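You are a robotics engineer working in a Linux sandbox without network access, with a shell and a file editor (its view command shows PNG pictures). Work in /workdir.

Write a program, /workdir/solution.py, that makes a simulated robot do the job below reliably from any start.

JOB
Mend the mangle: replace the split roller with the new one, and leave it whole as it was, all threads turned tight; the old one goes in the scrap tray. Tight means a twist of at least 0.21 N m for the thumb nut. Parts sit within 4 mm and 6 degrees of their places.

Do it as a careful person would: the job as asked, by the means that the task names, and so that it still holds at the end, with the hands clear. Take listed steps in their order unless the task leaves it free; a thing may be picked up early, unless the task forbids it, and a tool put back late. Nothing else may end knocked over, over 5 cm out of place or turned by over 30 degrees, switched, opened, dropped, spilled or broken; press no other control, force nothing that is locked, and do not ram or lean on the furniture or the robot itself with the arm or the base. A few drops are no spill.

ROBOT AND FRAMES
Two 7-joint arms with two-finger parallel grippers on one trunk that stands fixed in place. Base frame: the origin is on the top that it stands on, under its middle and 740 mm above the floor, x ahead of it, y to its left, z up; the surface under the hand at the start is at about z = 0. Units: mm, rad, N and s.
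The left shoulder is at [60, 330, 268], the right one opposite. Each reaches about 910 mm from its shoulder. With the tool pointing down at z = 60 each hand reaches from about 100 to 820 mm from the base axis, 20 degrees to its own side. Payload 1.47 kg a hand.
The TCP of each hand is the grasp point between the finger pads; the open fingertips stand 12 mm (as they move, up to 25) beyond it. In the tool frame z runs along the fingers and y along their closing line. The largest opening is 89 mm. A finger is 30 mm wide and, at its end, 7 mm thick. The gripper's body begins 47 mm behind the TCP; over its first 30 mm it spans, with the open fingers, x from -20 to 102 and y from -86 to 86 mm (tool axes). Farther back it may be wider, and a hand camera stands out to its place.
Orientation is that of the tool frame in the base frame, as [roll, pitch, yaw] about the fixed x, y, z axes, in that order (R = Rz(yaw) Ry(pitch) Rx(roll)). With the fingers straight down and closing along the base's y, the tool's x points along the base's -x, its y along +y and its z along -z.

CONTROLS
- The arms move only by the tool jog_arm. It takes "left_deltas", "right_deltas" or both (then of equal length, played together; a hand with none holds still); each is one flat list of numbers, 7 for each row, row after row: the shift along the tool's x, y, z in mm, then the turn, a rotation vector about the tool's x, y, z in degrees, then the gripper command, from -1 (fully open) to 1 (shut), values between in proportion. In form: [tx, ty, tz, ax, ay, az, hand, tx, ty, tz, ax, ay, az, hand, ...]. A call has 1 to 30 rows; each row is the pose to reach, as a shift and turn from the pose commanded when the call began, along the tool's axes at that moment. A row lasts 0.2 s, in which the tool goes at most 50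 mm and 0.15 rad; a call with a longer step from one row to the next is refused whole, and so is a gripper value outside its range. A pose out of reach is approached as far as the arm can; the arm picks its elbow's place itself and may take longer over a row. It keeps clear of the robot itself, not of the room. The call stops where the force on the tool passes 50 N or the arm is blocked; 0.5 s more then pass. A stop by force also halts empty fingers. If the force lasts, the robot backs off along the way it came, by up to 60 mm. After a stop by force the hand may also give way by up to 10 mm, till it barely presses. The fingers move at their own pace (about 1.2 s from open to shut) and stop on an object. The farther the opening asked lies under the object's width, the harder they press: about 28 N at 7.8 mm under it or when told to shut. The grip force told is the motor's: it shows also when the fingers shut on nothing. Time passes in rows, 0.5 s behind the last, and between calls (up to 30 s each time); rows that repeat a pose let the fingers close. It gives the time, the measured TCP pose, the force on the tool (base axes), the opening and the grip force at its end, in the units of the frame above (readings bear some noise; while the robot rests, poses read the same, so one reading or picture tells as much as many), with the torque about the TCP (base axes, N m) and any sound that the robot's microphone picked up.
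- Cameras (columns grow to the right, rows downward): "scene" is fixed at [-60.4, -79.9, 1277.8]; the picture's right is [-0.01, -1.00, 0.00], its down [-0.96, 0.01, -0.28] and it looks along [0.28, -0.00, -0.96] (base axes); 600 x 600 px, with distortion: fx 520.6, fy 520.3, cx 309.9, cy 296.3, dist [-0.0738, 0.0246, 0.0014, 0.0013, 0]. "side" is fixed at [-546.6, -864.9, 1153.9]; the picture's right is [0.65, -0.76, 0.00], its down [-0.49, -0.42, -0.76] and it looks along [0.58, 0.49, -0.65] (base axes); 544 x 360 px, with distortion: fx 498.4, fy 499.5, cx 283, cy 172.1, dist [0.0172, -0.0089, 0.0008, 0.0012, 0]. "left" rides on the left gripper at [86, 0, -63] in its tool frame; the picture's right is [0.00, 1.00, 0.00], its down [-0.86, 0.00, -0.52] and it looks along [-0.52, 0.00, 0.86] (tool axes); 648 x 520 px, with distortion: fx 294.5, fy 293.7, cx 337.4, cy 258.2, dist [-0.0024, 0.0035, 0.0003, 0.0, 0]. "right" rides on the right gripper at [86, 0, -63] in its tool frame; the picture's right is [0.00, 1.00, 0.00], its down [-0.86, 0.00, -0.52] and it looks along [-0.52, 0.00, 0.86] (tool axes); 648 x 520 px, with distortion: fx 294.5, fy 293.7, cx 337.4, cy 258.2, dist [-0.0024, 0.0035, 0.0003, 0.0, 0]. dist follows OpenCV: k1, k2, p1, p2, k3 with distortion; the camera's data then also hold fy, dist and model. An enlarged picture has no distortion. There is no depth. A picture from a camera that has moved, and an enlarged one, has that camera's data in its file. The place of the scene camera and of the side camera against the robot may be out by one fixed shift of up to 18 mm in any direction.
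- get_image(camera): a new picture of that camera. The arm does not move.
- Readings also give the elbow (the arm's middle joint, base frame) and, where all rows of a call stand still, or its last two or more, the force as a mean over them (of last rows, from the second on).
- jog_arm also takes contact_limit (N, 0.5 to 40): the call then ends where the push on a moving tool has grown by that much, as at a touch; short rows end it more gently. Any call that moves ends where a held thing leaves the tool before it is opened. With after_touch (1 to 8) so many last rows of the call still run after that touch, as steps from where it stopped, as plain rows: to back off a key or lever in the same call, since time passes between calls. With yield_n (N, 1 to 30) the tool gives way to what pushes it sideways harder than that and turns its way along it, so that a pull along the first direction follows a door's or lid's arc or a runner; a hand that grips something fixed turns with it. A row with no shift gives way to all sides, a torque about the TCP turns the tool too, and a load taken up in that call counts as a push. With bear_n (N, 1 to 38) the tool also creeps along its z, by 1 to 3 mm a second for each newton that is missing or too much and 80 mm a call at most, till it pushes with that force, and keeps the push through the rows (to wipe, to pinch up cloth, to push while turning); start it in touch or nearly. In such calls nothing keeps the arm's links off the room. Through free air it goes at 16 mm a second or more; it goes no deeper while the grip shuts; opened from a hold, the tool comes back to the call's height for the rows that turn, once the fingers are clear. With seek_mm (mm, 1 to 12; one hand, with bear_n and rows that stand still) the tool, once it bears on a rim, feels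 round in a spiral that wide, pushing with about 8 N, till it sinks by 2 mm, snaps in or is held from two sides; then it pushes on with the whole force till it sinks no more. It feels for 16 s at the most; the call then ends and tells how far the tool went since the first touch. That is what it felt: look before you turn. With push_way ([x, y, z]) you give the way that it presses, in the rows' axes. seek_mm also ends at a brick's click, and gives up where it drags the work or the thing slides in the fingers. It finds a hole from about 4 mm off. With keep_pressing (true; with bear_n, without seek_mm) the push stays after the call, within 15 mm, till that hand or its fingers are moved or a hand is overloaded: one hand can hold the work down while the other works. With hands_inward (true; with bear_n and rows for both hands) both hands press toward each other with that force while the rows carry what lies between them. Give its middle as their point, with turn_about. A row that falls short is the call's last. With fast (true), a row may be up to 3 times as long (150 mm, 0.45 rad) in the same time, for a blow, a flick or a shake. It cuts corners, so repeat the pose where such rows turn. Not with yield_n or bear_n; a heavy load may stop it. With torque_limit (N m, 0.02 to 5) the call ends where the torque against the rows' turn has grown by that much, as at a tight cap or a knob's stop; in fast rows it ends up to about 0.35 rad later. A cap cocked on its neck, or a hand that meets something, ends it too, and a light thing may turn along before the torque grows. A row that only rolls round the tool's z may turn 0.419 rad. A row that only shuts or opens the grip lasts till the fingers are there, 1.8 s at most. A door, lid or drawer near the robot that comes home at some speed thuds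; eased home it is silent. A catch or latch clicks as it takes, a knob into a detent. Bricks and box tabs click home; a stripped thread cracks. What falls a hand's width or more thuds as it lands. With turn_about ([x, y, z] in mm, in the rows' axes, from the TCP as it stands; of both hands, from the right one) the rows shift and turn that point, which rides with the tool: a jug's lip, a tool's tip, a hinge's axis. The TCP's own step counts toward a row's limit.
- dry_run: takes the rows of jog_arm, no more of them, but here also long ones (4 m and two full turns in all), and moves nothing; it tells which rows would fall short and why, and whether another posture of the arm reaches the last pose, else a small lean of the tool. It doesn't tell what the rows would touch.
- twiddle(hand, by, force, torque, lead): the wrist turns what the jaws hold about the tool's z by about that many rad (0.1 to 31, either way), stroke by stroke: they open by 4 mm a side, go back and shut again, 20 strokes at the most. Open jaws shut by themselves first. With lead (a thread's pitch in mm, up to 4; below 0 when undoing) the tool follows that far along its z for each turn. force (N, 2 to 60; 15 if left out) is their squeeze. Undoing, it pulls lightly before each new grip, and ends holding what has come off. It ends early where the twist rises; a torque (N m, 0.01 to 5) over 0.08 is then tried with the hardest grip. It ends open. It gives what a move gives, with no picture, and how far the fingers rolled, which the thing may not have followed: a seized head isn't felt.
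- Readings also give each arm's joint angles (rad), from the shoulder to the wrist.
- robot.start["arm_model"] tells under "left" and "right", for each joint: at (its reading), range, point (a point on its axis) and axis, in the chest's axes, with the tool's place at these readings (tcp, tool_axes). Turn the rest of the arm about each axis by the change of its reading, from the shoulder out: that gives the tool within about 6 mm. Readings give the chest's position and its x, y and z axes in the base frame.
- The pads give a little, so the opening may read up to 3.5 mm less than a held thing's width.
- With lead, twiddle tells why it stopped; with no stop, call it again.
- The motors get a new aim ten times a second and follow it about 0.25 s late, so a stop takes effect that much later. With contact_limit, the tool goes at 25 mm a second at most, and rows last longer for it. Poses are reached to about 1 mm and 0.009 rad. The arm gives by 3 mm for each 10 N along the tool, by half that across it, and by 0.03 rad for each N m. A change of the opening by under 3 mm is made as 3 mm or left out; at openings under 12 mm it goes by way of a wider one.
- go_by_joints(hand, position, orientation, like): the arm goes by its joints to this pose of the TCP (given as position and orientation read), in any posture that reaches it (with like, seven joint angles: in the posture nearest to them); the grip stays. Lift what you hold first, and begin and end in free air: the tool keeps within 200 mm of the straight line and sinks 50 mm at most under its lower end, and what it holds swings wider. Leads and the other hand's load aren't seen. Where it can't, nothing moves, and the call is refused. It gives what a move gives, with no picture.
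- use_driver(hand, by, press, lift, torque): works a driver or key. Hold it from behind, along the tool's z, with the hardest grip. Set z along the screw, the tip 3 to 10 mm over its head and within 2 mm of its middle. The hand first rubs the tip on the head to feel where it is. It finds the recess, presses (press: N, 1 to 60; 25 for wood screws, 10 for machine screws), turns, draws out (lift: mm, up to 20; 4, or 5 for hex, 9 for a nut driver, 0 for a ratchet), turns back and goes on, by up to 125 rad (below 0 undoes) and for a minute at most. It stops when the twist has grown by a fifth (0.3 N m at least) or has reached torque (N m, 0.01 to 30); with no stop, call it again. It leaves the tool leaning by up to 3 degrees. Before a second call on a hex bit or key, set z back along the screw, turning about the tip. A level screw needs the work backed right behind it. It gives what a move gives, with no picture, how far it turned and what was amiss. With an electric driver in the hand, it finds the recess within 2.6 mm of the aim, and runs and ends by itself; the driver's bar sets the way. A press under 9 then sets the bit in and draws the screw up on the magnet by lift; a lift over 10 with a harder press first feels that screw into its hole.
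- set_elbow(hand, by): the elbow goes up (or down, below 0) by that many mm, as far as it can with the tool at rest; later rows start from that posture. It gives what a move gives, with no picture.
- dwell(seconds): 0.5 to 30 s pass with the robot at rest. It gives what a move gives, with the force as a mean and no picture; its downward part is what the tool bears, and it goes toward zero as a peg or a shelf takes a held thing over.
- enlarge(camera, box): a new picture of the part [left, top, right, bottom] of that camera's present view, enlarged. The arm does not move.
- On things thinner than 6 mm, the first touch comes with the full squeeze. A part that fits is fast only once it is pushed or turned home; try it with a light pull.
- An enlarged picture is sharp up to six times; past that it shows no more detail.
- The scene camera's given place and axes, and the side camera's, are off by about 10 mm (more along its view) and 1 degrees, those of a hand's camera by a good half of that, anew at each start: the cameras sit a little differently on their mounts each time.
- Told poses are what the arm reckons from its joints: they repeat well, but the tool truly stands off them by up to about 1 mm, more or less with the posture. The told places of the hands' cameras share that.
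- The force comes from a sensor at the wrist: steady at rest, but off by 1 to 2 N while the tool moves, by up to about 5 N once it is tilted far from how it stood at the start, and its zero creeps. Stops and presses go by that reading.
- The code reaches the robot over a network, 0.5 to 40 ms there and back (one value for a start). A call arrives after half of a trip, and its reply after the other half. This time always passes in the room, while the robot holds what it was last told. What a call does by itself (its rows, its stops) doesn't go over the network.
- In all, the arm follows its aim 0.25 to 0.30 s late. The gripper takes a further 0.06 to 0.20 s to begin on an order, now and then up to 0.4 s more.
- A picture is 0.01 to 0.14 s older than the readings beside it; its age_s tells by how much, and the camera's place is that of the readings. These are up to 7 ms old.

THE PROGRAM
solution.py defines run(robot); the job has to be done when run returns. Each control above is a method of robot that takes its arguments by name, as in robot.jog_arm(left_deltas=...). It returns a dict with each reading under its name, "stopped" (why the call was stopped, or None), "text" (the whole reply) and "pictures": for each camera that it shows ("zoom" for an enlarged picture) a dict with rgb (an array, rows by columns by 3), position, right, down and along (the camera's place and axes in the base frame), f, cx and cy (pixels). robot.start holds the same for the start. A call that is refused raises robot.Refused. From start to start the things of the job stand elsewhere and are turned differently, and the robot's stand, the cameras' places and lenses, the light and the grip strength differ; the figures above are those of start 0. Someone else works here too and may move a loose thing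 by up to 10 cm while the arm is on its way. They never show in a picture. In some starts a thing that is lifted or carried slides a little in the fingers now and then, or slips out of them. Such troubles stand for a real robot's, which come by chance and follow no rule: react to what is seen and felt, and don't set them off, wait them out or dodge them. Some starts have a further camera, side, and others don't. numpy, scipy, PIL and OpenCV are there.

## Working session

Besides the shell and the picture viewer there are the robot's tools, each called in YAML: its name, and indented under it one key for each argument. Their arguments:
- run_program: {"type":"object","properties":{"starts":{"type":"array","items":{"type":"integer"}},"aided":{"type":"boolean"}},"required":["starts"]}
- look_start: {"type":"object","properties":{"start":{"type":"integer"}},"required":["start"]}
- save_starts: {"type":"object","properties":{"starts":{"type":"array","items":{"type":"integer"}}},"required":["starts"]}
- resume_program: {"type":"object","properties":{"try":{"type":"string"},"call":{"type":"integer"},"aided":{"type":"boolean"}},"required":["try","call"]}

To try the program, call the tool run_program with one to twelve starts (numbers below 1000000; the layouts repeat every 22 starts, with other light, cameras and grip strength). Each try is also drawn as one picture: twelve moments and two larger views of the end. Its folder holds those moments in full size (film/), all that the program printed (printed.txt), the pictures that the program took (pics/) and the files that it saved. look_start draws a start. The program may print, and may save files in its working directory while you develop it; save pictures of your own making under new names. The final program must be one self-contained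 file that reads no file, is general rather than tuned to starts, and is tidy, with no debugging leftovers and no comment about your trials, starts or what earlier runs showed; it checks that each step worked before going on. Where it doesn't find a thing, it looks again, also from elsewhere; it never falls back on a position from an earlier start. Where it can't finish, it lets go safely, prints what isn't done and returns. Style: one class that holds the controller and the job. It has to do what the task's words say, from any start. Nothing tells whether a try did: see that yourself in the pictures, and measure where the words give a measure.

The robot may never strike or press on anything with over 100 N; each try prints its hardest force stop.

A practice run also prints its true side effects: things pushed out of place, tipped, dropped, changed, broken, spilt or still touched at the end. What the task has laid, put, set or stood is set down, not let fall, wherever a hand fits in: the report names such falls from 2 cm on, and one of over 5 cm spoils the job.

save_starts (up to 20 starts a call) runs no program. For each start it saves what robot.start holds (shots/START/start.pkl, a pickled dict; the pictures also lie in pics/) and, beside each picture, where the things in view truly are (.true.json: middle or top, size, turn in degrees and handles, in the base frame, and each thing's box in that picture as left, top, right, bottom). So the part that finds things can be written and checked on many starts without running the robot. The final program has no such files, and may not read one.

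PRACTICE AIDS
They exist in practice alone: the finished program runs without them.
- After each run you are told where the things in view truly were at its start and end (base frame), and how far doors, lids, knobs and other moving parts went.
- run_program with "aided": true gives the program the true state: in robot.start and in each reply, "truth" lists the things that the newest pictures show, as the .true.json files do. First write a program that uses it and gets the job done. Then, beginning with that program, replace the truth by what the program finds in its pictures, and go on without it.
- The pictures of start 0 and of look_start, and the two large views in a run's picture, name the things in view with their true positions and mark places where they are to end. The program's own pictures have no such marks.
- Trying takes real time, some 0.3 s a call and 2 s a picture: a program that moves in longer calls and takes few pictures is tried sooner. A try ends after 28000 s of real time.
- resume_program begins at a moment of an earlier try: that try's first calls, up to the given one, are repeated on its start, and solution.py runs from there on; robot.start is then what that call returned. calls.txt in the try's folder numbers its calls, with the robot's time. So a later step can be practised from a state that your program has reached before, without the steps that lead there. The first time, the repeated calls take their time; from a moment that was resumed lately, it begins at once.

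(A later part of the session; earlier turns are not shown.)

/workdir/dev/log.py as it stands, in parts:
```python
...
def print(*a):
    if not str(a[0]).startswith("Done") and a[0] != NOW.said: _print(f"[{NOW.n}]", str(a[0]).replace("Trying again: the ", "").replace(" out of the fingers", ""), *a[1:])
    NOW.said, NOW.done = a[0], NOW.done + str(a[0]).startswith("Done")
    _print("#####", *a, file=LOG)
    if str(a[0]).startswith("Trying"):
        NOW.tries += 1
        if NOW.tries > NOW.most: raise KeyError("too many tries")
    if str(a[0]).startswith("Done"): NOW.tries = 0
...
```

run_program:
  starts: [183,184,185,186,187,188,189,190,191,192,193,194]

```text
start 183: the program ran to its end; ended at 668 s after 363 calls; force stops 0; side effects: none; picture: runs/041_start183/film.png
truly, at the start (base frame, mm): mangle frame middle [169.0, -98.0, 117.0], turned -74.0 degrees; crank roller middle [177.0, -128.0, 64.0], turned -74.0 degrees; new roller middle [226.0, -475.0, 30.0], turned -69.0 degrees; bearing block middle [137.0, 18.0, 160.0], turned 106.0 degrees; bearing block middle [201.0, -214.0, 160.0], turned -74.0 degrees; leaf spring middle [169.0, -98.0, 190.0], turned -74.0 degrees; top bar middle [169.0, -98.0, 210.0], turned -74.0 degrees; thumb nut middle [117.0, 12.0, 227.0], turned -74.0 degrees; thumb nut middle [222.0, -208.0, 227.0], turned -74.0 degrees; split roller middle [169.0, -98.0, 129.0], turned -74.0 degrees; scrap top [340.0, 275.0, 4.0], turned -73.0 degrees; roller rest middle [300.0, -500.0, 19.0], turned -90.0 degrees; mangle leaflet middle [564.0, -550.0, 133.0], turned -90.0 degrees
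truly, at the end (base frame, mm): mangle frame middle [169.0, -98.0, 117.0], turned -75.0 degrees; crank roller middle [177.0, -128.0, 64.0], turned -75.0 degrees; new roller middle [169.0, -97.0, 129.0], turned 105.0 degrees; bearing block middle [137.0, 18.0, 160.0], turned 106.0 degrees; bearing block middle [202.0, -214.0, 160.0], turned -75.0 degrees; leaf spring middle [170.0, -98.0, 190.0], turned -75.0 degrees; top bar middle [169.0, -98.0, 210.0], turned -74.0 degrees; thumb nut middle [117.0, 12.0, 227.0], turned 64.0 degrees; thumb nut middle [221.0, -208.0, 227.0], turned -26.0 degrees; split roller middle [340.0, 275.0, 26.0], turned -163.0 degrees; scrap top [340.0, 275.0, 4.0], turned -73.0 degrees
Done: take off the first thumb nut.
Done: take off the second thumb nut.
Done: take off the top bar.
Done: take off the leaf spring.
Done: take off the first bearing block.
Done: take off the second bearing block.
Done: scrap the split roller.
Done: put in the new roller.
Done: put back the second bearing block.
Done: put back the first bearing block.
Done: put back the leaf spring.
Done: put back the top bar.
Done: put back the second thumb nut.
Done: put back the first thumb nut.

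start 184: the program ran to its end; ended at 767 s after 418 calls; force stops 0; side effects: none; picture: runs/041_start184/film.png
truly, at the start (base frame, mm): mangle frame middle [176.0, -29.0, 117.0], turned -82.0 degrees; crank roller middle [180.0, -60.0, 64.0], turned -82.0 degrees; new roller middle [350.0, -350.0, 34.0], turned 0.0 degrees; bearing block middle [160.0, 90.0, 160.0], turned 98.0 degrees; bearing block middle [192.0, -148.0, 160.0], turned -82.0 degrees; leaf spring middle [176.0, -29.0, 190.0], turned -82.0 degrees; top bar middle [176.0, -29.0, 210.0], turned -82.0 degrees; thumb nut middle [139.0, 87.0, 227.0], turned -82.0 degrees; thumb nut middle [212.0, -145.0, 227.0], turned -82.0 degrees; split roller middle [176.0, -29.0, 129.0], turned -82.0 degrees; scrap top [367.0, 339.0, 4.0], turned -95.0 degrees
truly, at the end (base frame, mm): mangle frame middle [175.0, -29.0, 117.0], turned -82.0 degrees; crank roller middle [180.0, -60.0, 64.0], turned -82.0 degrees; new roller middle [176.0, -29.0, 129.0], turned 98.0 degrees; bearing block middle [159.0, 90.0, 160.0], turned 98.0 degrees; bearing block middle [191.0, -149.0, 160.0], turned -82.0 degrees; leaf spring middle [176.0, -29.0, 189.0], turned -82.0 degrees; top bar middle [175.0, -28.0, 210.0], turned -82.0 degrees; thumb nut middle [139.0, 87.0, 227.0], turned -121.0 degrees; thumb nut middle [212.0, -145.0, 227.0], turned -97.0 degrees; split roller middle [367.0, 337.0, 26.0], turned -5.0 degrees; scrap top [367.0, 339.0, 4.0], turned -95.0 degrees
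Done: take off the first thumb nut.
Done: take off the second thumb nut.
Done: take off the top bar.
Done: take off the leaf spring.
Done: take off the first bearing block.
Done: take off the second bearing block.
Trying again: the split roller found no even ground.
Done: scrap the split roller.
Trying again: the new roller doesn't sit in its place.
Done: put in the new roller.
Done: put back the second bearing block.
Trying again: the first bearing block isn't between the fingers.
Done: put back the first bearing block.
Done: put back the leaf spring.
Done: put back the top bar.
Done: put back the second thumb nut.
Done: put back the first thumb nut.

start 185: the program ran to its end; ended at 658 s after 352 calls; force stops 0; side effects: none; picture: runs/041_start185/film.png
truly, at the start (base frame, mm): mangle frame middle [177.0, -35.0, 117.0], turned -81.0 degrees; crank roller middle [182.0, -65.0, 64.0], turned -81.0 degrees; new roller middle [300.0, -400.0, 34.0], turned 0.0 degrees; bearing block middle [157.0, 84.0, 160.0], turned 99.0 degrees; bearing block middle [197.0, -153.0, 160.0], turned -81.0 degrees; leaf spring middle [177.0, -35.0, 190.0], turned -81.0 degrees; top bar middle [177.0, -35.0, 210.0], turned -81.0 degrees; thumb nut middle [136.0, 80.0, 227.0], turned -81.0 degrees; thumb nut middle [217.0, -150.0, 227.0], turned -81.0 degrees; split roller middle [177.0, -35.0, 129.0], turned -81.0 degrees; scrap top [294.0, 338.0, 4.0], turned -85.0 degrees; roller rest middle [300.0, -400.0, 19.0], turned -90.0 degrees
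truly, at the end (base frame, mm): mangle frame middle [177.0, -35.0, 117.0], turned -81.0 degrees; crank roller middle [182.0, -65.0, 64.0], turned -81.0 degrees; new roller middle [177.0, -34.0, 129.0], turned 100.0 degrees; bearing block middle [197.0, -153.0, 160.0], turned -80.0 degrees; leaf spring middle [177.0, -35.0, 190.0], turned -80.0 degrees; top bar middle [177.0, -34.0, 210.0], turned -80.0 degrees; thumb nut middle [136.0, 80.0, 227.0], turned -53.0 degrees; thumb nut middle [217.0, -149.0, 227.0], turned -118.0 degrees; split roller middle [295.0, 337.0, 26.0], turned 5.0 degrees; scrap top [294.0, 338.0, 4.0], turned -85.0 degrees
Done: take off the first thumb nut.
Done: take off the second thumb nut.
Done: take off the top bar.
Done: take off the leaf spring.
Done: take off the first bearing block.
Done: take off the second bearing block.
Done: scrap the split roller.
Done: put in the new roller.
Done: put back the second bearing block.
Done: put back the first bearing block.
Done: put back the leaf spring.
Done: put back the top bar.
Done: put back the second thumb nut.
Done: put back the first thumb nut.

start 186: the program ran to its end; ended at 720 s after 397 calls; force stops 0; side effects: none; picture: runs/041_start186/film.png
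truly, at the start (base frame, mm): mangle frame middle [442.0, -121.0, 117.0], turned -8.0 degrees; crank roller middle [473.0, -125.0, 64.0], turned -8.0 degrees; new roller middle [814.0, -61.0, 34.0], turned 83.0 degrees; bearing block middle [323.0, -105.0, 160.0], turned 172.0 degrees; bearing block middle [561.0, -138.0, 160.0], turned -8.0 degrees; leaf spring middle [442.0, -121.0, 190.0], turned -8.0 degrees; top bar middle [442.0, -121.0, 210.0], turned -8.0 degrees; thumb nut middle [320.0, -125.0, 227.0], turned -8.0 degrees; thumb nut middle [564.0, -117.0, 227.0], turned -8.0 degrees; split roller middle [442.0, -121.0, 129.0], turned -8.0 degrees; scrap top [165.0, 62.0, 4.0], turned -11.0 degrees; scrap tray middle [165.0, 62.0, 15.0], turned -11.0 degrees
truly, at the end (base frame, mm): mangle frame middle [442.0, -121.0, 117.0], turned -8.0 degrees; crank roller middle [473.0, -125.0, 64.0], turned -8.0 degrees; new roller middle [441.0, -122.0, 129.0], turned 172.0 degrees; bearing block middle [323.0, -104.0, 161.0], turned 172.0 degrees; bearing block middle [561.0, -138.0, 161.0], turned -8.0 degrees; leaf spring middle [443.0, -121.0, 190.0], turned -8.0 degrees; top bar middle [443.0, -121.0, 210.0], turned -8.0 degrees; thumb nut middle [320.0, -125.0, 227.0], turned -26.0 degrees; thumb nut middle [564.0, -117.0, 227.0], turned 15.0 degrees; split roller middle [165.0, 62.0, 26.0], turned 79.0 degrees
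Done: take off the first thumb nut.
Done: take off the second thumb nut.
Trying again: the top bar has slipped out of the fingers.
Done: take off the top bar.
Done: take off the leaf spring.
Done: take off the first bearing block.
Done: take off the second bearing block.
Done: scrap the split roller.
Done: put in the new roller.
Done: put back the second bearing block.
Done: put back the first bearing block.
Trying again: the leaf spring isn't between the fingers.
Done: put back the leaf spring.
Done: put back the top bar.
Done: put back the second thumb nut.
Done: put back the first thumb nut.

start 187: the program ran to its end; ended at 674 s after 363 calls; force stops 0; side effects: none; picture: runs/041_start187/film.png
truly, at the start (base frame, mm): mangle frame middle [230.0, 90.0, 117.0], turned -115.0 degrees; crank roller middle [217.0, 62.0, 64.0], turned -115.0 degrees; new roller middle [350.0, -250.0, 34.0], turned 0.0 degrees; bearing block middle [281.0, 199.0, 160.0], turned 65.0 degrees; bearing block middle [179.0, -19.0, 160.0], turned -115.0 degrees; leaf spring middle [230.0, 90.0, 190.0], turned -115.0 degrees; top bar middle [230.0, 90.0, 210.0], turned -115.0 degrees; thumb nut middle [262.0, 207.0, 227.0], turned -115.0 degrees; thumb nut middle [198.0, -28.0, 227.0], turned -115.0 degrees; split roller middle [230.0, 90.0, 129.0], turned -115.0 degrees; scrap top [363.0, 516.0, 4.0], turned -82.0 degrees; roller rest middle [350.0, -250.0, 19.0], turned -90.0 degrees
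truly, at the end (base frame, mm): mangle frame middle [230.0, 90.0, 117.0], turned -115.0 degrees; crank roller middle [217.0, 62.0, 64.0], turned -115.0 degrees; new roller middle [231.0, 90.0, 129.0], turned 65.0 degrees; bearing block middle [282.0, 199.0, 160.0], turned 65.0 degrees; bearing block middle [179.0, -19.0, 160.0], turned -115.0 degrees; leaf spring middle [230.0, 89.0, 190.0], turned -115.0 degrees; top bar middle [231.0, 89.0, 210.0], turned -115.0 degrees; thumb nut middle [262.0, 207.0, 227.0], turned -135.0 degrees; thumb nut middle [198.0, -28.0, 227.0], turned -155.0 degrees; split roller middle [362.0, 516.0, 26.0], turned 8.0 degrees; scrap top [363.0, 516.0, 4.0], turned -82.0 degrees
Done: take off the first thumb nut.
Done: take off the second thumb nut.
Done: take off the top bar.
Done: take off the leaf spring.
Done: take off the first bearing block.
Done: take off the second bearing block.
Done: scrap the split roller.
Done: put in the new roller.
Done: put back the second bearing block.
Done: put back the first bearing block.
Done: put back the leaf spring.
Done: put back the top bar.
Done: put back the second thumb nut.
Done: put back the first thumb nut.

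start 188: the program ran to its end; ended at 647 s after 344 calls; force stops 0; side effects: none; picture: runs/041_start188/film.png
truly, at the start (base frame, mm): mangle frame middle [429.0, -61.0, 117.0], turned 6.0 degrees; crank roller middle [460.0, -58.0, 64.0], turned 6.0 degrees; new roller middle [850.0, 50.0, 34.0], turned 90.0 degrees; bearing block middle [309.0, -73.0, 160.0], turned -174.0 degrees; bearing block middle [549.0, -48.0, 160.0], turned 6.0 degrees; leaf spring middle [429.0, -61.0, 190.0], turned 6.0 degrees; top bar middle [429.0, -61.0, 210.0], turned 6.0 degrees; thumb nut middle [312.0, -94.0, 227.0], turned 6.0 degrees; thumb nut middle [546.0, -28.0, 227.0], turned 6.0 degrees; split roller middle [429.0, -61.0, 129.0], turned 6.0 degrees; scrap top [180.0, 50.0, 4.0], turned 5.0 degrees
truly, at the end (base frame, mm): mangle frame middle [429.0, -61.0, 117.0], turned 6.0 degrees; crank roller middle [460.0, -58.0, 64.0], turned 6.0 degrees; new roller middle [429.0, -61.0, 129.0], turned 6.0 degrees; bearing block middle [309.0, -73.0, 161.0], turned -174.0 degrees; bearing block middle [548.0, -48.0, 161.0], turned 6.0 degrees; leaf spring middle [429.0, -60.0, 190.0], turned 6.0 degrees; top bar middle [430.0, -61.0, 210.0], turned 6.0 degrees; thumb nut middle [312.0, -94.0, 227.0], turned -85.0 degrees; thumb nut middle [546.0, -28.0, 227.0], turned 1.0 degrees; split roller middle [181.0, 49.0, 26.0], turned 95.0 degrees; scrap top [180.0, 50.0, 4.0], turned 5.0 degrees
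Done: take off the first thumb nut.
Done: take off the second thumb nut.
Done: take off the top bar.
Done: take off the leaf spring.
Done: take off the first bearing block.
Done: take off the second bearing block.
Done: scrap the split roller.
Done: put in the new roller.
Done: put back the second bearing block.
Done: put back the first bearing block.
Done: put back the leaf spring.
Done: put back the top bar.
Done: put back the second thumb nut.
Done: put back the first thumb nut.

start 189: the program ran to its end; ended at 712 s after 392 calls; force stops 0; side effects: none; picture: runs/041_start189/film.png
truly, at the start (base frame, mm): mangle frame middle [208.0, 19.0, 117.0], turned -115.0 degrees; crank roller middle [195.0, -9.0, 64.0], turned -115.0 degrees; new roller middle [350.0, -250.0, 34.0], turned 0.0 degrees; bearing block middle [260.0, 127.0, 160.0], turned 65.0 degrees; bearing block middle [157.0, -90.0, 160.0], turned -115.0 degrees; leaf spring middle [208.0, 19.0, 190.0], turned -115.0 degrees; top bar middle [208.0, 19.0, 210.0], turned -115.0 degrees; thumb nut middle [241.0, 136.0, 227.0], turned -115.0 degrees; thumb nut middle [176.0, -99.0, 227.0], turned -115.0 degrees; split roller middle [208.0, 19.0, 129.0], turned -115.0 degrees; scrap top [338.0, 480.0, 4.0], turned -87.0 degrees; roller rest middle [350.0, -250.0, 19.0], turned -90.0 degrees
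truly, at the end (base frame, mm): mangle frame middle [208.0, 19.0, 117.0], turned -115.0 degrees; crank roller middle [195.0, -9.0, 64.0], turned -115.0 degrees; new roller middle [209.0, 19.0, 129.0], turned 65.0 degrees; bearing block middle [260.0, 128.0, 160.0], turned 65.0 degrees; bearing block middle [157.0, -90.0, 160.0], turned -116.0 degrees; leaf spring middle [209.0, 20.0, 189.0], turned -115.0 degrees; top bar middle [208.0, 18.0, 210.0], turned -115.0 degrees; thumb nut middle [241.0, 136.0, 227.0], turned -124.0 degrees; thumb nut middle [176.0, -99.0, 227.0], turned -154.0 degrees; split roller middle [337.0, 480.0, 26.0], turned 3.0 degrees; scrap top [338.0, 480.0, 4.0], turned -87.0 degrees
Done: take off the first thumb nut.
Done: take off the second thumb nut.
Done: take off the top bar.
Done: take off the leaf spring.
Done: take off the first bearing block.
Trying again: the second bearing block has slipped out of the fingers.
Done: take off the second bearing block.
Done: scrap the split roller.
Trying again: the new roller doesn't sit in its place.
Trying again: the new roller doesn't sit in its place.
Done: put in the new roller.
Done: put back the second bearing block.
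Done: put back the first bearing block.
Done: put back the leaf spring.
Done: put back the top bar.
Done: put back the second thumb nut.
Done: put back the first thumb nut.

start 190: the program ran to its end; ended at 883 s after 491 calls; force stops 0; side effects: none; picture: runs/041_start190/film.png
truly, at the start (base frame, mm): mangle frame middle [184.0, -27.0, 117.0], turned -80.0 degrees; crank roller middle [189.0, -57.0, 64.0], turned -80.0 degrees; new roller middle [300.0, -400.0, 34.0], turned 0.0 degrees; bearing block middle [162.0, 92.0, 160.0], turned 100.0 degrees; bearing block middle [205.0, -145.0, 160.0], turned -80.0 degrees; leaf spring middle [184.0, -27.0, 190.0], turned -80.0 degrees; top bar middle [184.0, -27.0, 210.0], turned -80.0 degrees; thumb nut middle [142.0, 88.0, 227.0], turned -80.0 degrees; thumb nut middle [225.0, -141.0, 227.0], turned -80.0 degrees; split roller middle [184.0, -27.0, 129.0], turned -80.0 degrees; scrap top [300.0, 367.0, 4.0], turned -96.0 degrees; mangle leaflet middle [565.0, -450.0, 133.0], turned -90.0 degrees
truly, at the end (base frame, mm): mangle frame middle [183.0, -27.0, 117.0], turned -80.0 degrees; crank roller middle [189.0, -57.0, 64.0], turned -80.0 degrees; new roller middle [184.0, -26.0, 129.0], turned 100.0 degrees; bearing block middle [163.0, 92.0, 160.0], turned 100.0 degrees; bearing block middle [205.0, -145.0, 160.0], turned -80.0 degrees; leaf spring middle [184.0, -27.0, 190.0], turned -80.0 degrees; top bar middle [184.0, -26.0, 210.0], turned -80.0 degrees; thumb nut middle [142.0, 88.0, 227.0], turned 28.0 degrees; thumb nut middle [225.0, -141.0, 227.0], turned -60.0 degrees; split roller middle [300.0, 368.0, 26.0], turned -5.0 degrees; scrap top [300.0, 367.0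, 4.0], turned -96.0 degrees
Done: take off the first thumb nut.
Done: take off the second thumb nut.
Done: take off the top bar.
Done: take off the leaf spring.
Done: take off the first bearing block.
Done: take off the second bearing block.
Trying again: the split roller found no even ground.
Trying again: the split roller found no even ground.
Done: scrap the split roller.
Done: put in the new roller.
Trying again: the second bearing block has slipped out of the fingers.
Trying again: the second bearing block has slipped out of the fingers.
Trying again: the second bearing block has slipped out of the fingers.
Done: put back the second bearing block.
Done: put back the first bearing block.
Done: put back the leaf spring.
Done: put back the top bar.
Done: put back the second thumb nut.
Done: put back the first thumb nut.

start 191: the program ran to its end; ended at 647 s after 348 calls; force stops 0; side effects: none; picture: runs/041_start191/film.png
truly, at the start (base frame, mm): mangle frame middle [190.0, -96.0, 117.0], turned -70.0 degrees; crank roller middle [200.0, -125.0, 64.0], turned -70.0 degrees; new roller middle [300.0, -400.0, 34.0], turned 0.0 degrees; bearing block middle [150.0, 17.0, 160.0], turned 110.0 degrees; bearing block middle [230.0, -209.0, 160.0], turned -70.0 degrees; leaf spring middle [190.0, -96.0, 190.0], turned -70.0 degrees; top bar middle [190.0, -96.0, 210.0], turned -70.0 degrees; thumb nut middle [130.0, 10.0, 227.0], turned -70.0 degrees; thumb nut middle [250.0, -202.0, 227.0], turned -70.0 degrees; split roller middle [190.0, -96.0, 129.0], turned -70.0 degrees; scrap top [318.0, 364.0, 4.0], turned -71.0 degrees; roller rest middle [300.0, -400.0, 19.0], turned -90.0 degrees; mangle leaflet middle [569.0, -468.0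, 133.0], turned -89.0 degrees
truly, at the end (base frame, mm): mangle frame middle [190.0, -96.0, 117.0], turned -71.0 degrees; crank roller middle [200.0, -125.0, 64.0], turned -71.0 degrees; new roller middle [190.0, -96.0, 129.0], turned 110.0 degrees; bearing block middle [150.0, 18.0, 160.0], turned 109.0 degrees; bearing block middle [230.0, -210.0, 160.0], turned -71.0 degrees; leaf spring middle [190.0, -96.0, 189.0], turned -71.0 degrees; top bar middle [190.0, -95.0, 210.0], turned -70.0 degrees; thumb nut middle [130.0, 10.0, 227.0], turned -81.0 degrees; thumb nut middle [250.0, -202.0, 227.0], turned -107.0 degrees; split roller middle [318.0, 364.0, 26.0], turned 20.0 degrees; scrap top [318.0, 364.0, 4.0], turned -71.0 degrees
Done: take off the first thumb nut.
Done: take off the second thumb nut.
Done: take off the top bar.
Done: take off the leaf spring.
Done: take off the first bearing block.
Done: take off the second bearing block.
Done: scrap the split roller.
Done: put in the new roller.
Done: put back the second bearing block.
Done: put back the first bearing block.
Done: put back the leaf spring.
Done: put back the top bar.
Done: put back the second thumb nut.
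Done: put back the first thumb nut.

start 192: the program ran to its end; ended at 726 s after 381 calls; force stops 0; side effects: none; picture: runs/041_start192/film.png
truly, at the start (base frame, mm): mangle frame middle [482.0, -114.0, 117.0], turned 15.0 degrees; crank roller middle [512.0, -106.0, 64.0], turned 15.0 degrees; new roller middle [850.0, 50.0, 34.0], turned 90.0 degrees; bearing block middle [366.0, -144.0, 160.0], turned -165.0 degrees; bearing block middle [599.0, -84.0, 160.0], turned 15.0 degrees; leaf spring middle [482.0, -114.0, 190.0], turned 15.0 degrees; top bar middle [482.0, -114.0, 210.0], turned 15.0 degrees; thumb nut middle [371.0, -164.0, 227.0], turned 15.0 degrees; thumb nut middle [593.0, -64.0, 227.0], turned 15.0 degrees; split roller middle [482.0, -114.0, 129.0], turned 15.0 degrees; scrap top [143.0, 45.0, 4.0], turned -5.0 degrees
truly, at the end (base frame, mm): mangle frame middle [482.0, -114.0, 117.0], turned 15.0 degrees; crank roller middle [512.0, -106.0, 64.0], turned 15.0 degrees; new roller middle [483.0, -114.0, 129.0], turned 15.0 degrees; bearing block middle [366.0, -144.0, 160.0], turned -165.0 degrees; bearing block middle [599.0, -84.0, 160.0], turned 15.0 degrees; leaf spring middle [483.0, -114.0, 190.0], turned 14.0 degrees; top bar middle [482.0, -114.0, 210.0], turned 15.0 degrees; thumb nut middle [371.0, -164.0, 227.0], turned -126.0 degrees; thumb nut middle [593.0, -64.0, 227.0], turned 18.0 degrees; split roller middle [142.0, 46.0, 26.0], turned 85.0 degrees; scrap top [143.0, 46.0, 4.0], turned -5.0 degrees
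Done: take off the first thumb nut.
Done: take off the second thumb nut.
Done: take off the top bar.
Done: take off the leaf spring.
Done: take off the first bearing block.
Done: take off the second bearing block.
Done: scrap the split roller.
Done: put in the new roller.
Done: put back the second bearing block.
Done: put back the first bearing block.
Done: put back the leaf spring.
Done: put back the top bar.
Done: put back the second thumb nut.
Done: put back the first thumb nut.

start 193: the program ran to its end; ended at 680 s after 365 calls; force stops 0; side effects: none; picture: runs/041_start193/film.png
truly, at the start (base frame, mm): mangle frame middle [180.0, 107.0, 117.0], turned -103.0 degrees; crank roller middle [173.0, 76.0, 64.0], turned -103.0 degrees; new roller middle [300.0, -300.0, 34.0], turned 0.0 degrees; bearing block middle [207.0, 224.0, 160.0], turned 77.0 degrees; bearing block middle [152.0, -10.0, 160.0], turned -103.0 degrees; leaf spring middle [180.0, 107.0, 190.0], turned -103.0 degrees; top bar middle [180.0, 107.0, 210.0], turned -103.0 degrees; thumb nut middle [186.0, 228.0, 227.0], turned -103.0 degrees; thumb nut middle [173.0, -15.0, 227.0], turned -103.0 degrees; split roller middle [180.0, 107.0, 129.0], turned -103.0 degrees; scrap top [317.0, 445.0, 4.0], turned -97.0 degrees
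truly, at the end (base frame, mm): mangle frame middle [179.0, 107.0, 117.0], turned -103.0 degrees; crank roller middle [173.0, 76.0, 64.0], turned -103.0 degrees; new roller middle [179.0, 107.0, 129.0], turned 77.0 degrees; bearing block middle [207.0, 224.0, 160.0], turned 77.0 degrees; bearing block middle [152.0, -10.0, 160.0], turned -103.0 degrees; leaf spring middle [180.0, 106.0, 190.0], turned -103.0 degrees; top bar middle [180.0, 107.0, 210.0], turned -103.0 degrees; thumb nut middle [186.0, 228.0, 227.0], turned -63.0 degrees; thumb nut middle [173.0, -15.0, 227.0], turned -25.0 degrees; split roller middle [317.0, 446.0, 26.0], turned -7.0 degrees; scrap top [317.0, 445.0, 4.0], turned -97.0 degrees
Done: take off the first thumb nut.
Done: take off the second thumb nut.
Done: take off the top bar.
Done: take off the leaf spring.
Done: take off the first bearing block.
Done: take off the second bearing block.
Done: scrap the split roller.
Trying again: the new roller has slipped out of the fingers.
Done: put in the new roller.
Done: put back the second bearing block.
Done: put back the first bearing block.
Done: put back the leaf spring.
Done: put back the top bar.
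Done: put back the second thumb nut.
Done: put back the first thumb nut.

start 194: the program ran to its end; ended at 667 s after 386 calls; force stops 0; side effects: none; picture: runs/041_start194/film.png
truly, at the start (base frame, mm): mangle frame middle [187.0, -98.0, 117.0], turned -81.0 degrees; crank roller middle [192.0, -129.0, 64.0], turned -81.0 degrees; new roller middle [235.0, -461.0, 29.0], turned -94.0 degrees; bearing block middle [168.0, 20.0, 160.0], turned 99.0 degrees; bearing block middle [206.0, -217.0, 160.0], turned -81.0 degrees; top bar middle [187.0, -98.0, 210.0], turned -81.0 degrees; thumb nut middle [147.0, 17.0, 227.0], turned -81.0 degrees; thumb nut middle [226.0, -214.0, 227.0], turned -81.0 degrees; split roller middle [187.0, -98.0, 129.0], turned -81.0 degrees; scrap top [312.0, 268.0, 4.0], turned -112.0 degrees
truly, at the end (base frame, mm): mangle frame middle [187.0, -98.0, 117.0], turned -81.0 degrees; crank roller middle [192.0, -129.0, 64.0], turned -81.0 degrees; new roller middle [187.0, -98.0, 129.0], turned -81.0 degrees; bearing block middle [167.0, 20.0, 160.0], turned 99.0 degrees; bearing block middle [205.0, -217.0, 160.0], turned -81.0 degrees; leaf spring middle [187.0, -98.0, 190.0], turned -81.0 degrees; top bar middle [187.0, -98.0, 210.0], turned -81.0 degrees; thumb nut middle [147.0, 17.0, 227.0], turned -87.0 degrees; thumb nut middle [226.0, -214.0, 227.0], turned 33.0 degrees; split roller middle [313.0, 268.0, 26.0], turned -22.0 degrees; scrap top [312.0, 268.0, 4.0], turned -112.0 degrees
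Done: take off the first thumb nut.
Done: take off the second thumb nut.
Done: take off the top bar.
Done: take off the leaf spring.
Done: take off the first bearing block.
Done: take off the second bearing block.
Trying again: the right arm fell short of its way.
Done: scrap the split roller.
Done: put in the new roller.
Done: put back the second bearing block.
Done: put back the first bearing block.
Done: put back the leaf spring.
Done: put back the top bar.
Trying again: the second thumb nut isn't between the fingers.
Done: put back the second thumb nut.
Done: put back the first thumb nut.
```

View /workdir/runs/041_start185/film.png

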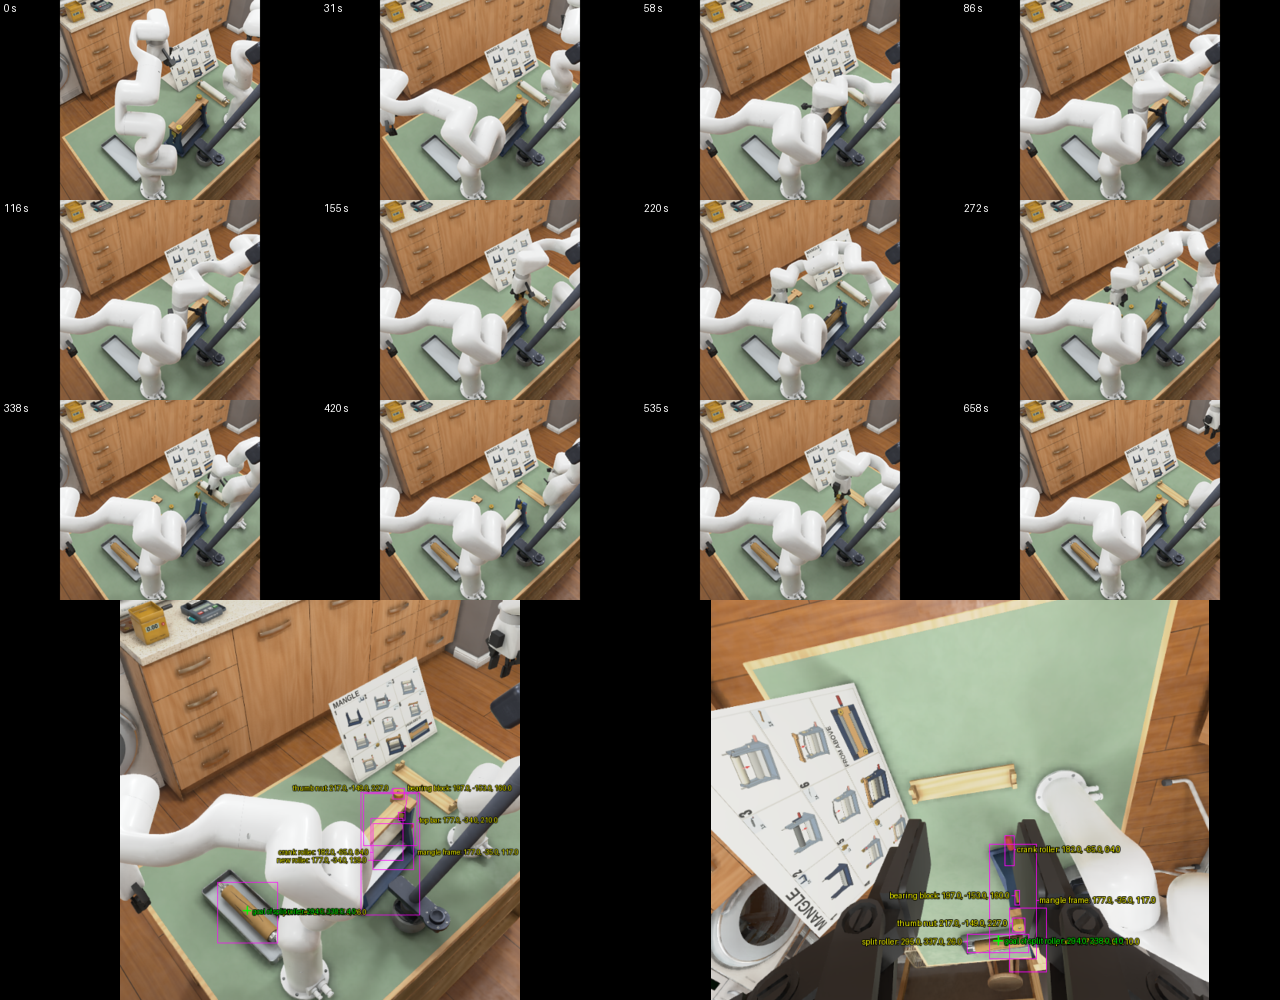

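```bash
cd /workdir && ls runs/041_start185 runs/041_start185/film && ls runs/041_start185/pics | tail -12 && tail -25 runs/041_start185/calls.txt | cut -c1-260
```

```text
runs/041_start185:
calls.txt
film
film.png
pics
printed.txt
solution.py

runs/041_start185/film:
00_0s.png
01_31s.png
02_58s.png
03_86s.png
04_116s.png
05_155s.png
06_220s.png
07_272s.png
08_338s.png
09_420s.png
10_535s.png
11_658s.png
311_right.json
311_right.png
347_right.json
347_right.png
354_right.json
354_right.png
359_right.json
359_right.png
364_right.json
364_right.png
394_right.json
394_right.png
328 578.3 s dry_run
329 579.5 s jog_arm
330 588.0 s jog_arm
331 597.5 s jog_arm
332 605.7 s jog_arm
333 615.4 s jog_arm
334 624.0 s jog_arm
335 632.1 s jog_arm
336 636.0 s jog_arm
337 641.4 s jog_arm
338 643.1 s jog_arm
339 644.5 s jog_arm
340 645.2 s jog_arm
341 646.0 s jog_arm
342 646.7 s jog_arm
343 647.4 s jog_arm
344 648.2 s jog_arm
345 648.9 s jog_arm
346 649.7 s jog_arm
347 650.4 s jog_arm
348 651.5 s jog_arm
349 652.9 s jog_arm
350 652.9 s get_image
351 653.1 s dry_run
352 658.5 s jog_arm
```

```bash
cd /workdir && ls runs/041_start185/pics/*.png | tail -16 | xargs -n1 basename | tr '\n' ' '; python3 - <<'E'
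from PIL import Image
import glob
fs=sorted(glob.glob('/workdir/runs/041_start185/pics/*.png'))[-12:]
W=Image.new('RGB',(4*432,3*347))
for i,f in enumerate(fs):
    W.paste(Image.open(f).convert('RGB').resize((432,347)),((i%4)*432,(i//4)*347))
W.save('/tmp/m185.png')
E
```

```text
263_right.png 268_right.png 273_right.png 279_right.png 282_right.png 287_right.png 292_right.png 298_right.png 301_right.png 305_right.png 311_right.png 347_right.png 354_right.png 359_right.png 364_right.png 394_right.png 
```

View /tmp/m185.png

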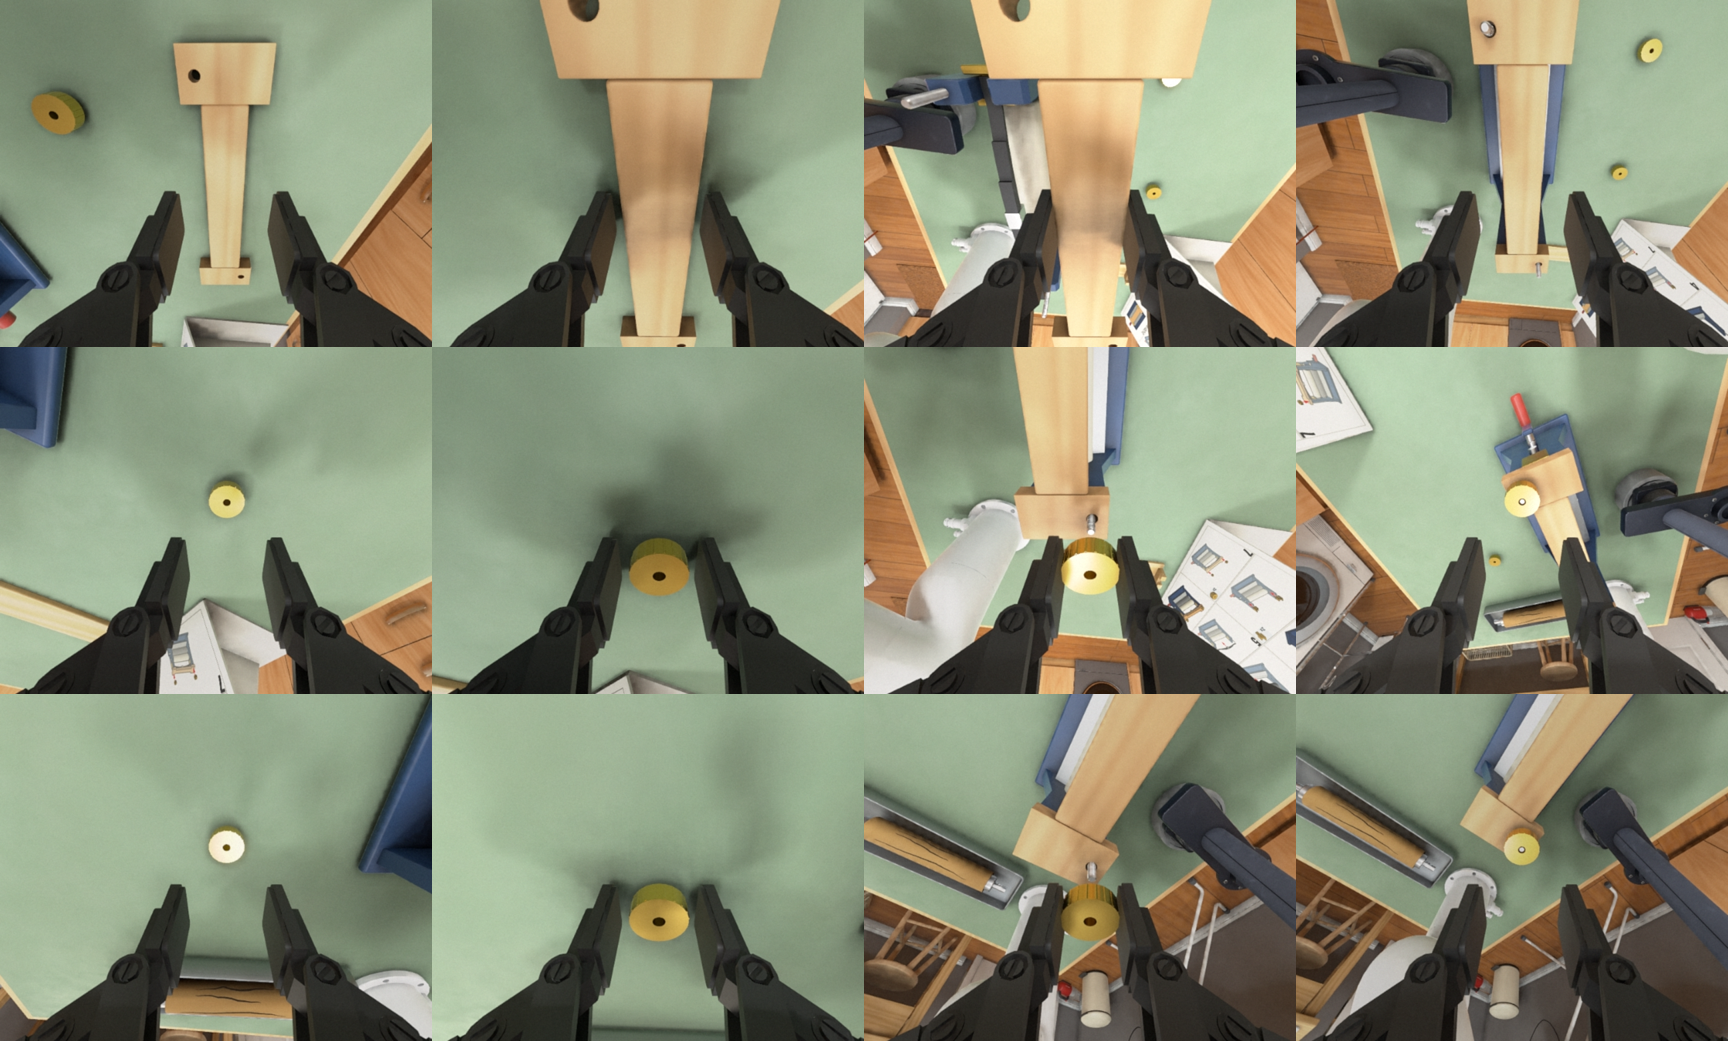

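```bash
cd /workdir && ls runs/041_start185/pics/*.png | xargs -n1 basename | tr '\n' ' '; python3 - <<'E'
from PIL import Image
import glob
fs=sorted(glob.glob('/workdir/runs/041_start185/pics/*.png'))[-20:-12]
print(fs)
W=Image.new('RGB',(4*432,2*347))
for i,f in enumerate(fs):
    W.paste(Image.open(f).convert('RGB').resize((432,347)),((i%4)*432,(i//4)*347))
W.save('/tmp/m185.png')
E
```

```text
000_left.png 000_right.png 000_scene.png 000_side.png 007_left.png 008_right.png 012_left.png 015_left.png 019_left.png 027_right.png 032_right.png 035_right.png 039_right.png 068_right.png 078_right.png 102_right.png 110_right.png 120_right.png 127_right.png 137_right.png 145_right.png 155_right.png 163_right.png 173_right.png 182_left.png 192_left.png 198_left.png 203_right.png 208_right.png 213_right.png 220_right.png 223_right.png 227_right.png 232_right.png 241_right.png 244_right.png 248_right.png 254_right.png 260_right.png 263_right.png 268_right.png 273_right.png 279_right.png 282_right.png 287_right.png 292_right.png 298_right.png 301_right.png 305_right.png 311_right.png 347_right.png 354_right.png 359_right.png 364_right.png 394_right.png ['/workdir/runs/041_start185/pics/244_right.png', '/workdir/runs/041_start185/pics/248_right.png', '/workdir/runs/041_start185/pics/254_right.png', '/workdir/runs/041_start185/pics/260_right.png', '/workdir/runs/041_start185/pics/263_right.png', '/workdir/runs/041_start185/pics/268_right.png', '/workdir/runs/041_start185/pics/273_right.png', '/workdir/runs/041_start185/pics/279_right.png']
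```

View /tmp/m185.png

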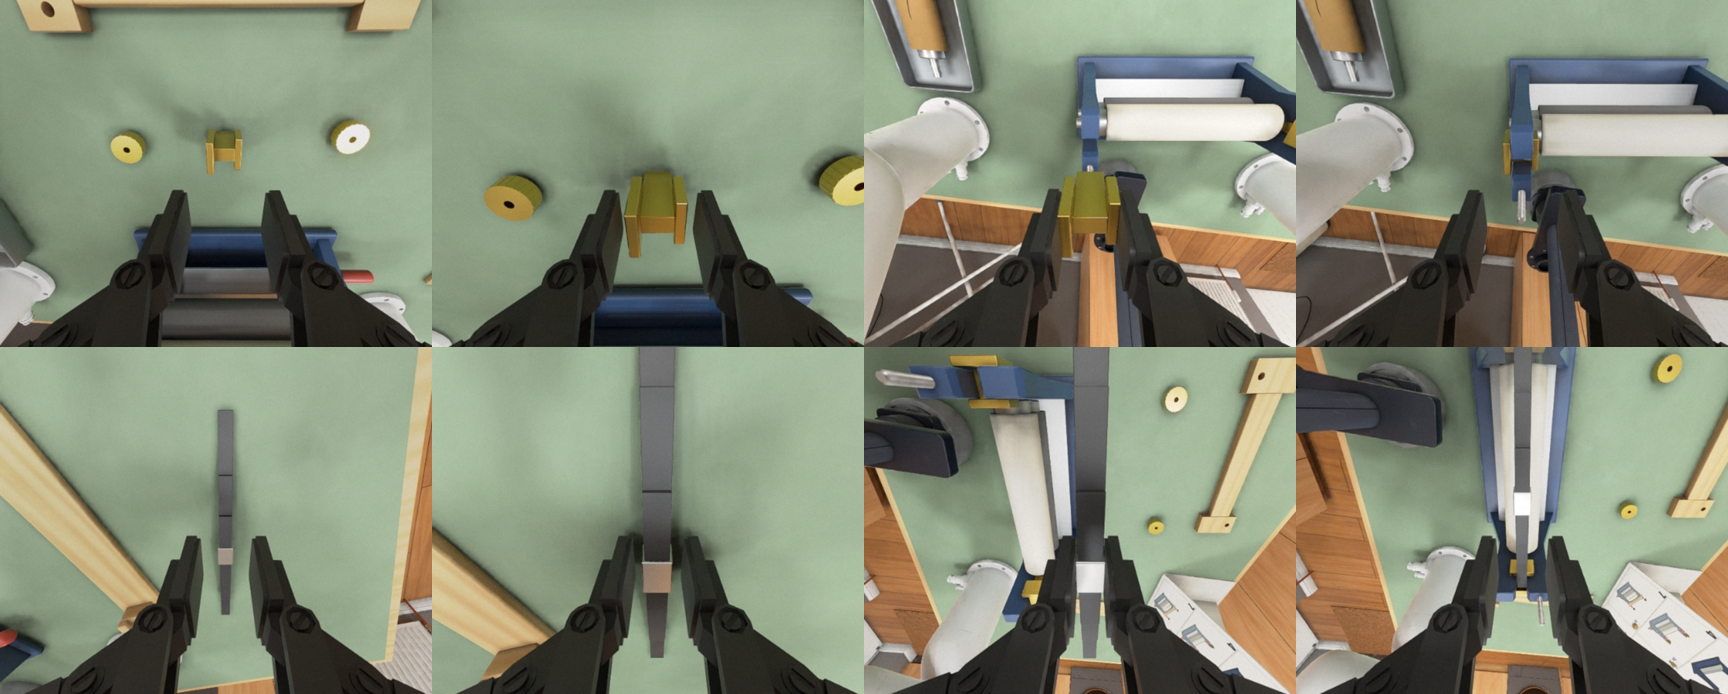

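```bash
cd /workdir && grep -n "even ground\|doesn't sit\|isn't between\|fell short" solution.py && sed -n '/def set_down/,/^    def [a-z_]*(self/p' src/60_mender.py | head -90
```

```text
1183:                raise RuntimeError(f"the {hand} arm fell short of its way")
1795:            raise RuntimeError(f"the {part.name} isn't between the fingers")
1922:            raise RuntimeError(f"the {part.name} found no even ground")
1985:            raise RuntimeError(f"the {part.name} doesn't sit in its place")
    def set_down(self, part, place):
        """Set a held part down on the table or in the tray."""
        hand = part.hand
        end, hover = self.carry(part, place)
        goal = end @ inverse(part.held)
        doubt = 25 * part.lost
        self.move(hand, raised(goal, hover), raised(goal, (36 if place else 12) + doubt), step=30)
        height = self.lower(hand, goal, 6 + doubt / 2, 3)
        if height is None or height > 3.5 + doubt:
            self.move(hand, raised(goal, hover), step=25)
            self.bare &= np.linalg.norm(self.grid - end[:3, 3] * (1, 1, 0), axis=2) > (0 if place else 40)
            raise RuntimeError(f"the {part.name} found no even ground")
        tipping = abs(goal[2, 1]) > 0.6
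        self.let_go(part, 4 if tipping else 12)
        part.pose, part.lost = end, part.lost or tipping
        if place is self.tray:
            view = self.look(hand)
            if self.measure(part, view) and (np.abs(moved(inverse(place.pose), part.pose[:3, 3])) > (22, 34, 34)).any():
                raise RuntimeError(f"the {part.name} doesn't lie in the tray")

    def refit(self, part):
```

```bash
cd /workdir && grep -n "    def " src/60_mender.py | cut -c1-150; for s in 184 189 190 194; do echo; echo $s; ls runs/041_start$s/pics/*.png | xargs -n1 basename | sed 's/.png//' | tr '\n' ' '; done
```

```text
6:    def __init__(self, robot):
7:        def thing(name, kind, seat=None, seated=False):
39:    def tool(self, hand):
44:    def angles(self, hand):
47:    def force(self, hand):
50:    def fell_short(self):
53:    def load(self, hand):
56:    def check_load(self, hand):
69:    def deltas(hand, rows):
74:    def rows_to(self, hand, poses):
83:    def jog(self, hand, rows, **limit):
98:    def drive(self, hand, poses, **limit):
107:    def drive_joints(self, hand, swing):
122:    def in_reach(self, hand, rows):
125:    def move(self, hand, *goals, step=45.0, **limit):
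130:    def rise(self, hand, by, **how):
133:    def grip(self, hand, opening):
136:    def give_way(self, hand, free):
144:    def lower(self, hand, goal, beyond, limit):
157:    def fixed_balls(self, hand, planned=False):
166:    def room_round(self, centres, radii, *ignored):
174:    def clearance(self, hand, angles, opening, ignore=None, laden=False, planned=False):
188:    def handiness(self, hand, chains, opening, ignore=None):
204:    def path_costs(self, hand, starts, paths, legs, ignore):
225:    def way_to(self, hand, goal, legs=(), ignore=None):
235:    def go(self, hand, goal, then=(), ignore=None):
248:    def bend_elbow(self, hand):
257:    def change_posture(self, hand, goal, legs, ignore, to_beat):
261:        def over(pose):
283:    def step_aside(self, hand):
290:    def start_cost(self, hand, goal):
297:    def view(self, hand, reply):
308:    def look(self, hand):
311:    def look_at(self, target, hands, earlier=(), height=370):
324:    def shapes_but(self, thing):
331:    def put_mangle(self, pose):
337:    def masks_for(self, thing, view):
346:    def find(self, thing, views, radius=None):
382:    def guesses(self, thing, views, masks, marks, radius):
410:    def fits(self, thing, guess, views):
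416:        def worth(view):
419:        def fitted(chosen, pose, spread):
442:    def table(self, views):
446:    def bare_in(self, views):
450:    def seek(self, thing, views=()):
466:    def measure_mangle(self, view):
497:    def measure(self, thing, view):
505:    def is_flipped(self, part, flip, view):
510:    def measure_load(self, part, view):
525:    def find_crank(self, views):
533:    def survey(self):
564:    def free_places(self, part, hand, rest):
593:    def endings(self, part, place, hand, grip, start):
616:    def turning_cost(self, part, hand):
622:    def holds_on(self, part, stage):
644:    def takings(self, part, place):
674:    def approach(self, part, place):
697:    def has_stayed(self, part, view):
705:    def take(self, part, place):
737:    def missed(self, part, taking, why):
743:    def draw_out(self, part):
756:    def peeks(self, part, hover, place):
758:        def cost(tool):
768:    def carry(self, part, place):
793:    def turn_over(self, part):
821:    def withdraw(self, hand, opening):
828:    def let_go(self, part, by=12):
832:    def set_down(self, part, place):
852:    def refit(self, part):
872:    def feel_in(self, part, goal):
896:    def sits(self, part, view):
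904:    def check_seat(self, part, view):
910:    def swing(self, part):
924:    def rolled(self, part, span):
927:    def stroke(self, part, span, angle, pace=0.417, **limit):
930:        def shares(roll, step):
948:    def unscrew(self, part):
961:    def screw_on(self, part):
974:    def tighten(self, part, span):
991:    def back_off(self, part):
1003:    def recover(self, part):
1018:    def review(self, part, views):
1026:    def lies_free(self, part):
1032:    def bring(self, part, place):
1066:    def mend(self):
1079:    def finish(self):

184
000_left 000_right 000_scene 000_side 009_left 010_right 014_left 019_left 022_left 029_right 034_right 037_right 041_right 069_right 078_right 101_right 109_right 119_right 127_right 137_right 145_right 154_right 162_right 172_right 182_left 191_left 200_left 206_left 211_right 215_right 221_right 227_right 233_right 243_right 250_right 253_right 257_right 262_right 273_right 276_right 280_right 294_left 298_left 307_left 314_left 318_left 324_left 332_left 339_right 343_right 348_right 354_right 357_right 362_right 367_right 373_right 376_right 380_right 386_right 414_right 417_right 421_right 426_right 463_right 
189
000_left 000_right 000_scene 000_side 009_left 010_right 014_right 019_right 022_right 029_left 034_left 037_left 041_left 069_left 079_left 103_left 111_left 121_left 128_left 138_left 147_left 158_left 166_left 181_left 184_left 194_left 200_left 207_left 211_left 217_left 223_left 230_left 239_left 246_left 252_left 261_left 268_left 271_left 275_left 281_left 287_left 290_left 294_left 300_left 312_left 315_left 320_left 325_left 331_left 334_left 338_left 344_left 350_left 353_left 357_left 362_left 393_left 397_left 401_left 406_left 435_left 
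190
000_left 000_right 000_scene 000_side 009_left 010_right 014_left 017_left 021_left 029_right 032_right 036_right 040_right 071_right 083_right 109_right 117_right 127_right 135_right 145_right 158_right 167_right 175_right 185_right 196_left 207_left 215_left 225_left 233_left 237_left 243_left 249_left 255_right 259_right 265_right 271_right 274_right 279_right 289_right 292_right 296_right 302_right 312_right 316_right 327_right 330_right 334_right 341_right 348_right 352_right 362_right 369_right 373_right 380_right 388_right 392_right 396_right 401_right 408_right 411_right 415_right 420_right 428_right 432_right 435_right 439_right 444_right 450_right 453_right 457_right 462_right 496_right 501_right 505_right 510_right 539_right 
194
000_left 000_right 000_scene 000_side 007_left 008_right 012_left 015_left 028_left 036_right 041_right 044_right 048_right 076_right 084_right 110_right 118_right 127_right 135_right 145_right 159_right 168_right 176_right 186_right 193_right 203_right 213_right 219_right 224_right 229_right 234_right 241_right 244_right 248_right 253_right 260_right 263_right 267_right 272_right 279_right 287_right 291_right 297_right 303_right 306_right 310_right 316_right 322_right 325_right 329_right 339_right 342_right 346_right 351_right 383_right 386_right 390_right 395_right 428_right 
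```

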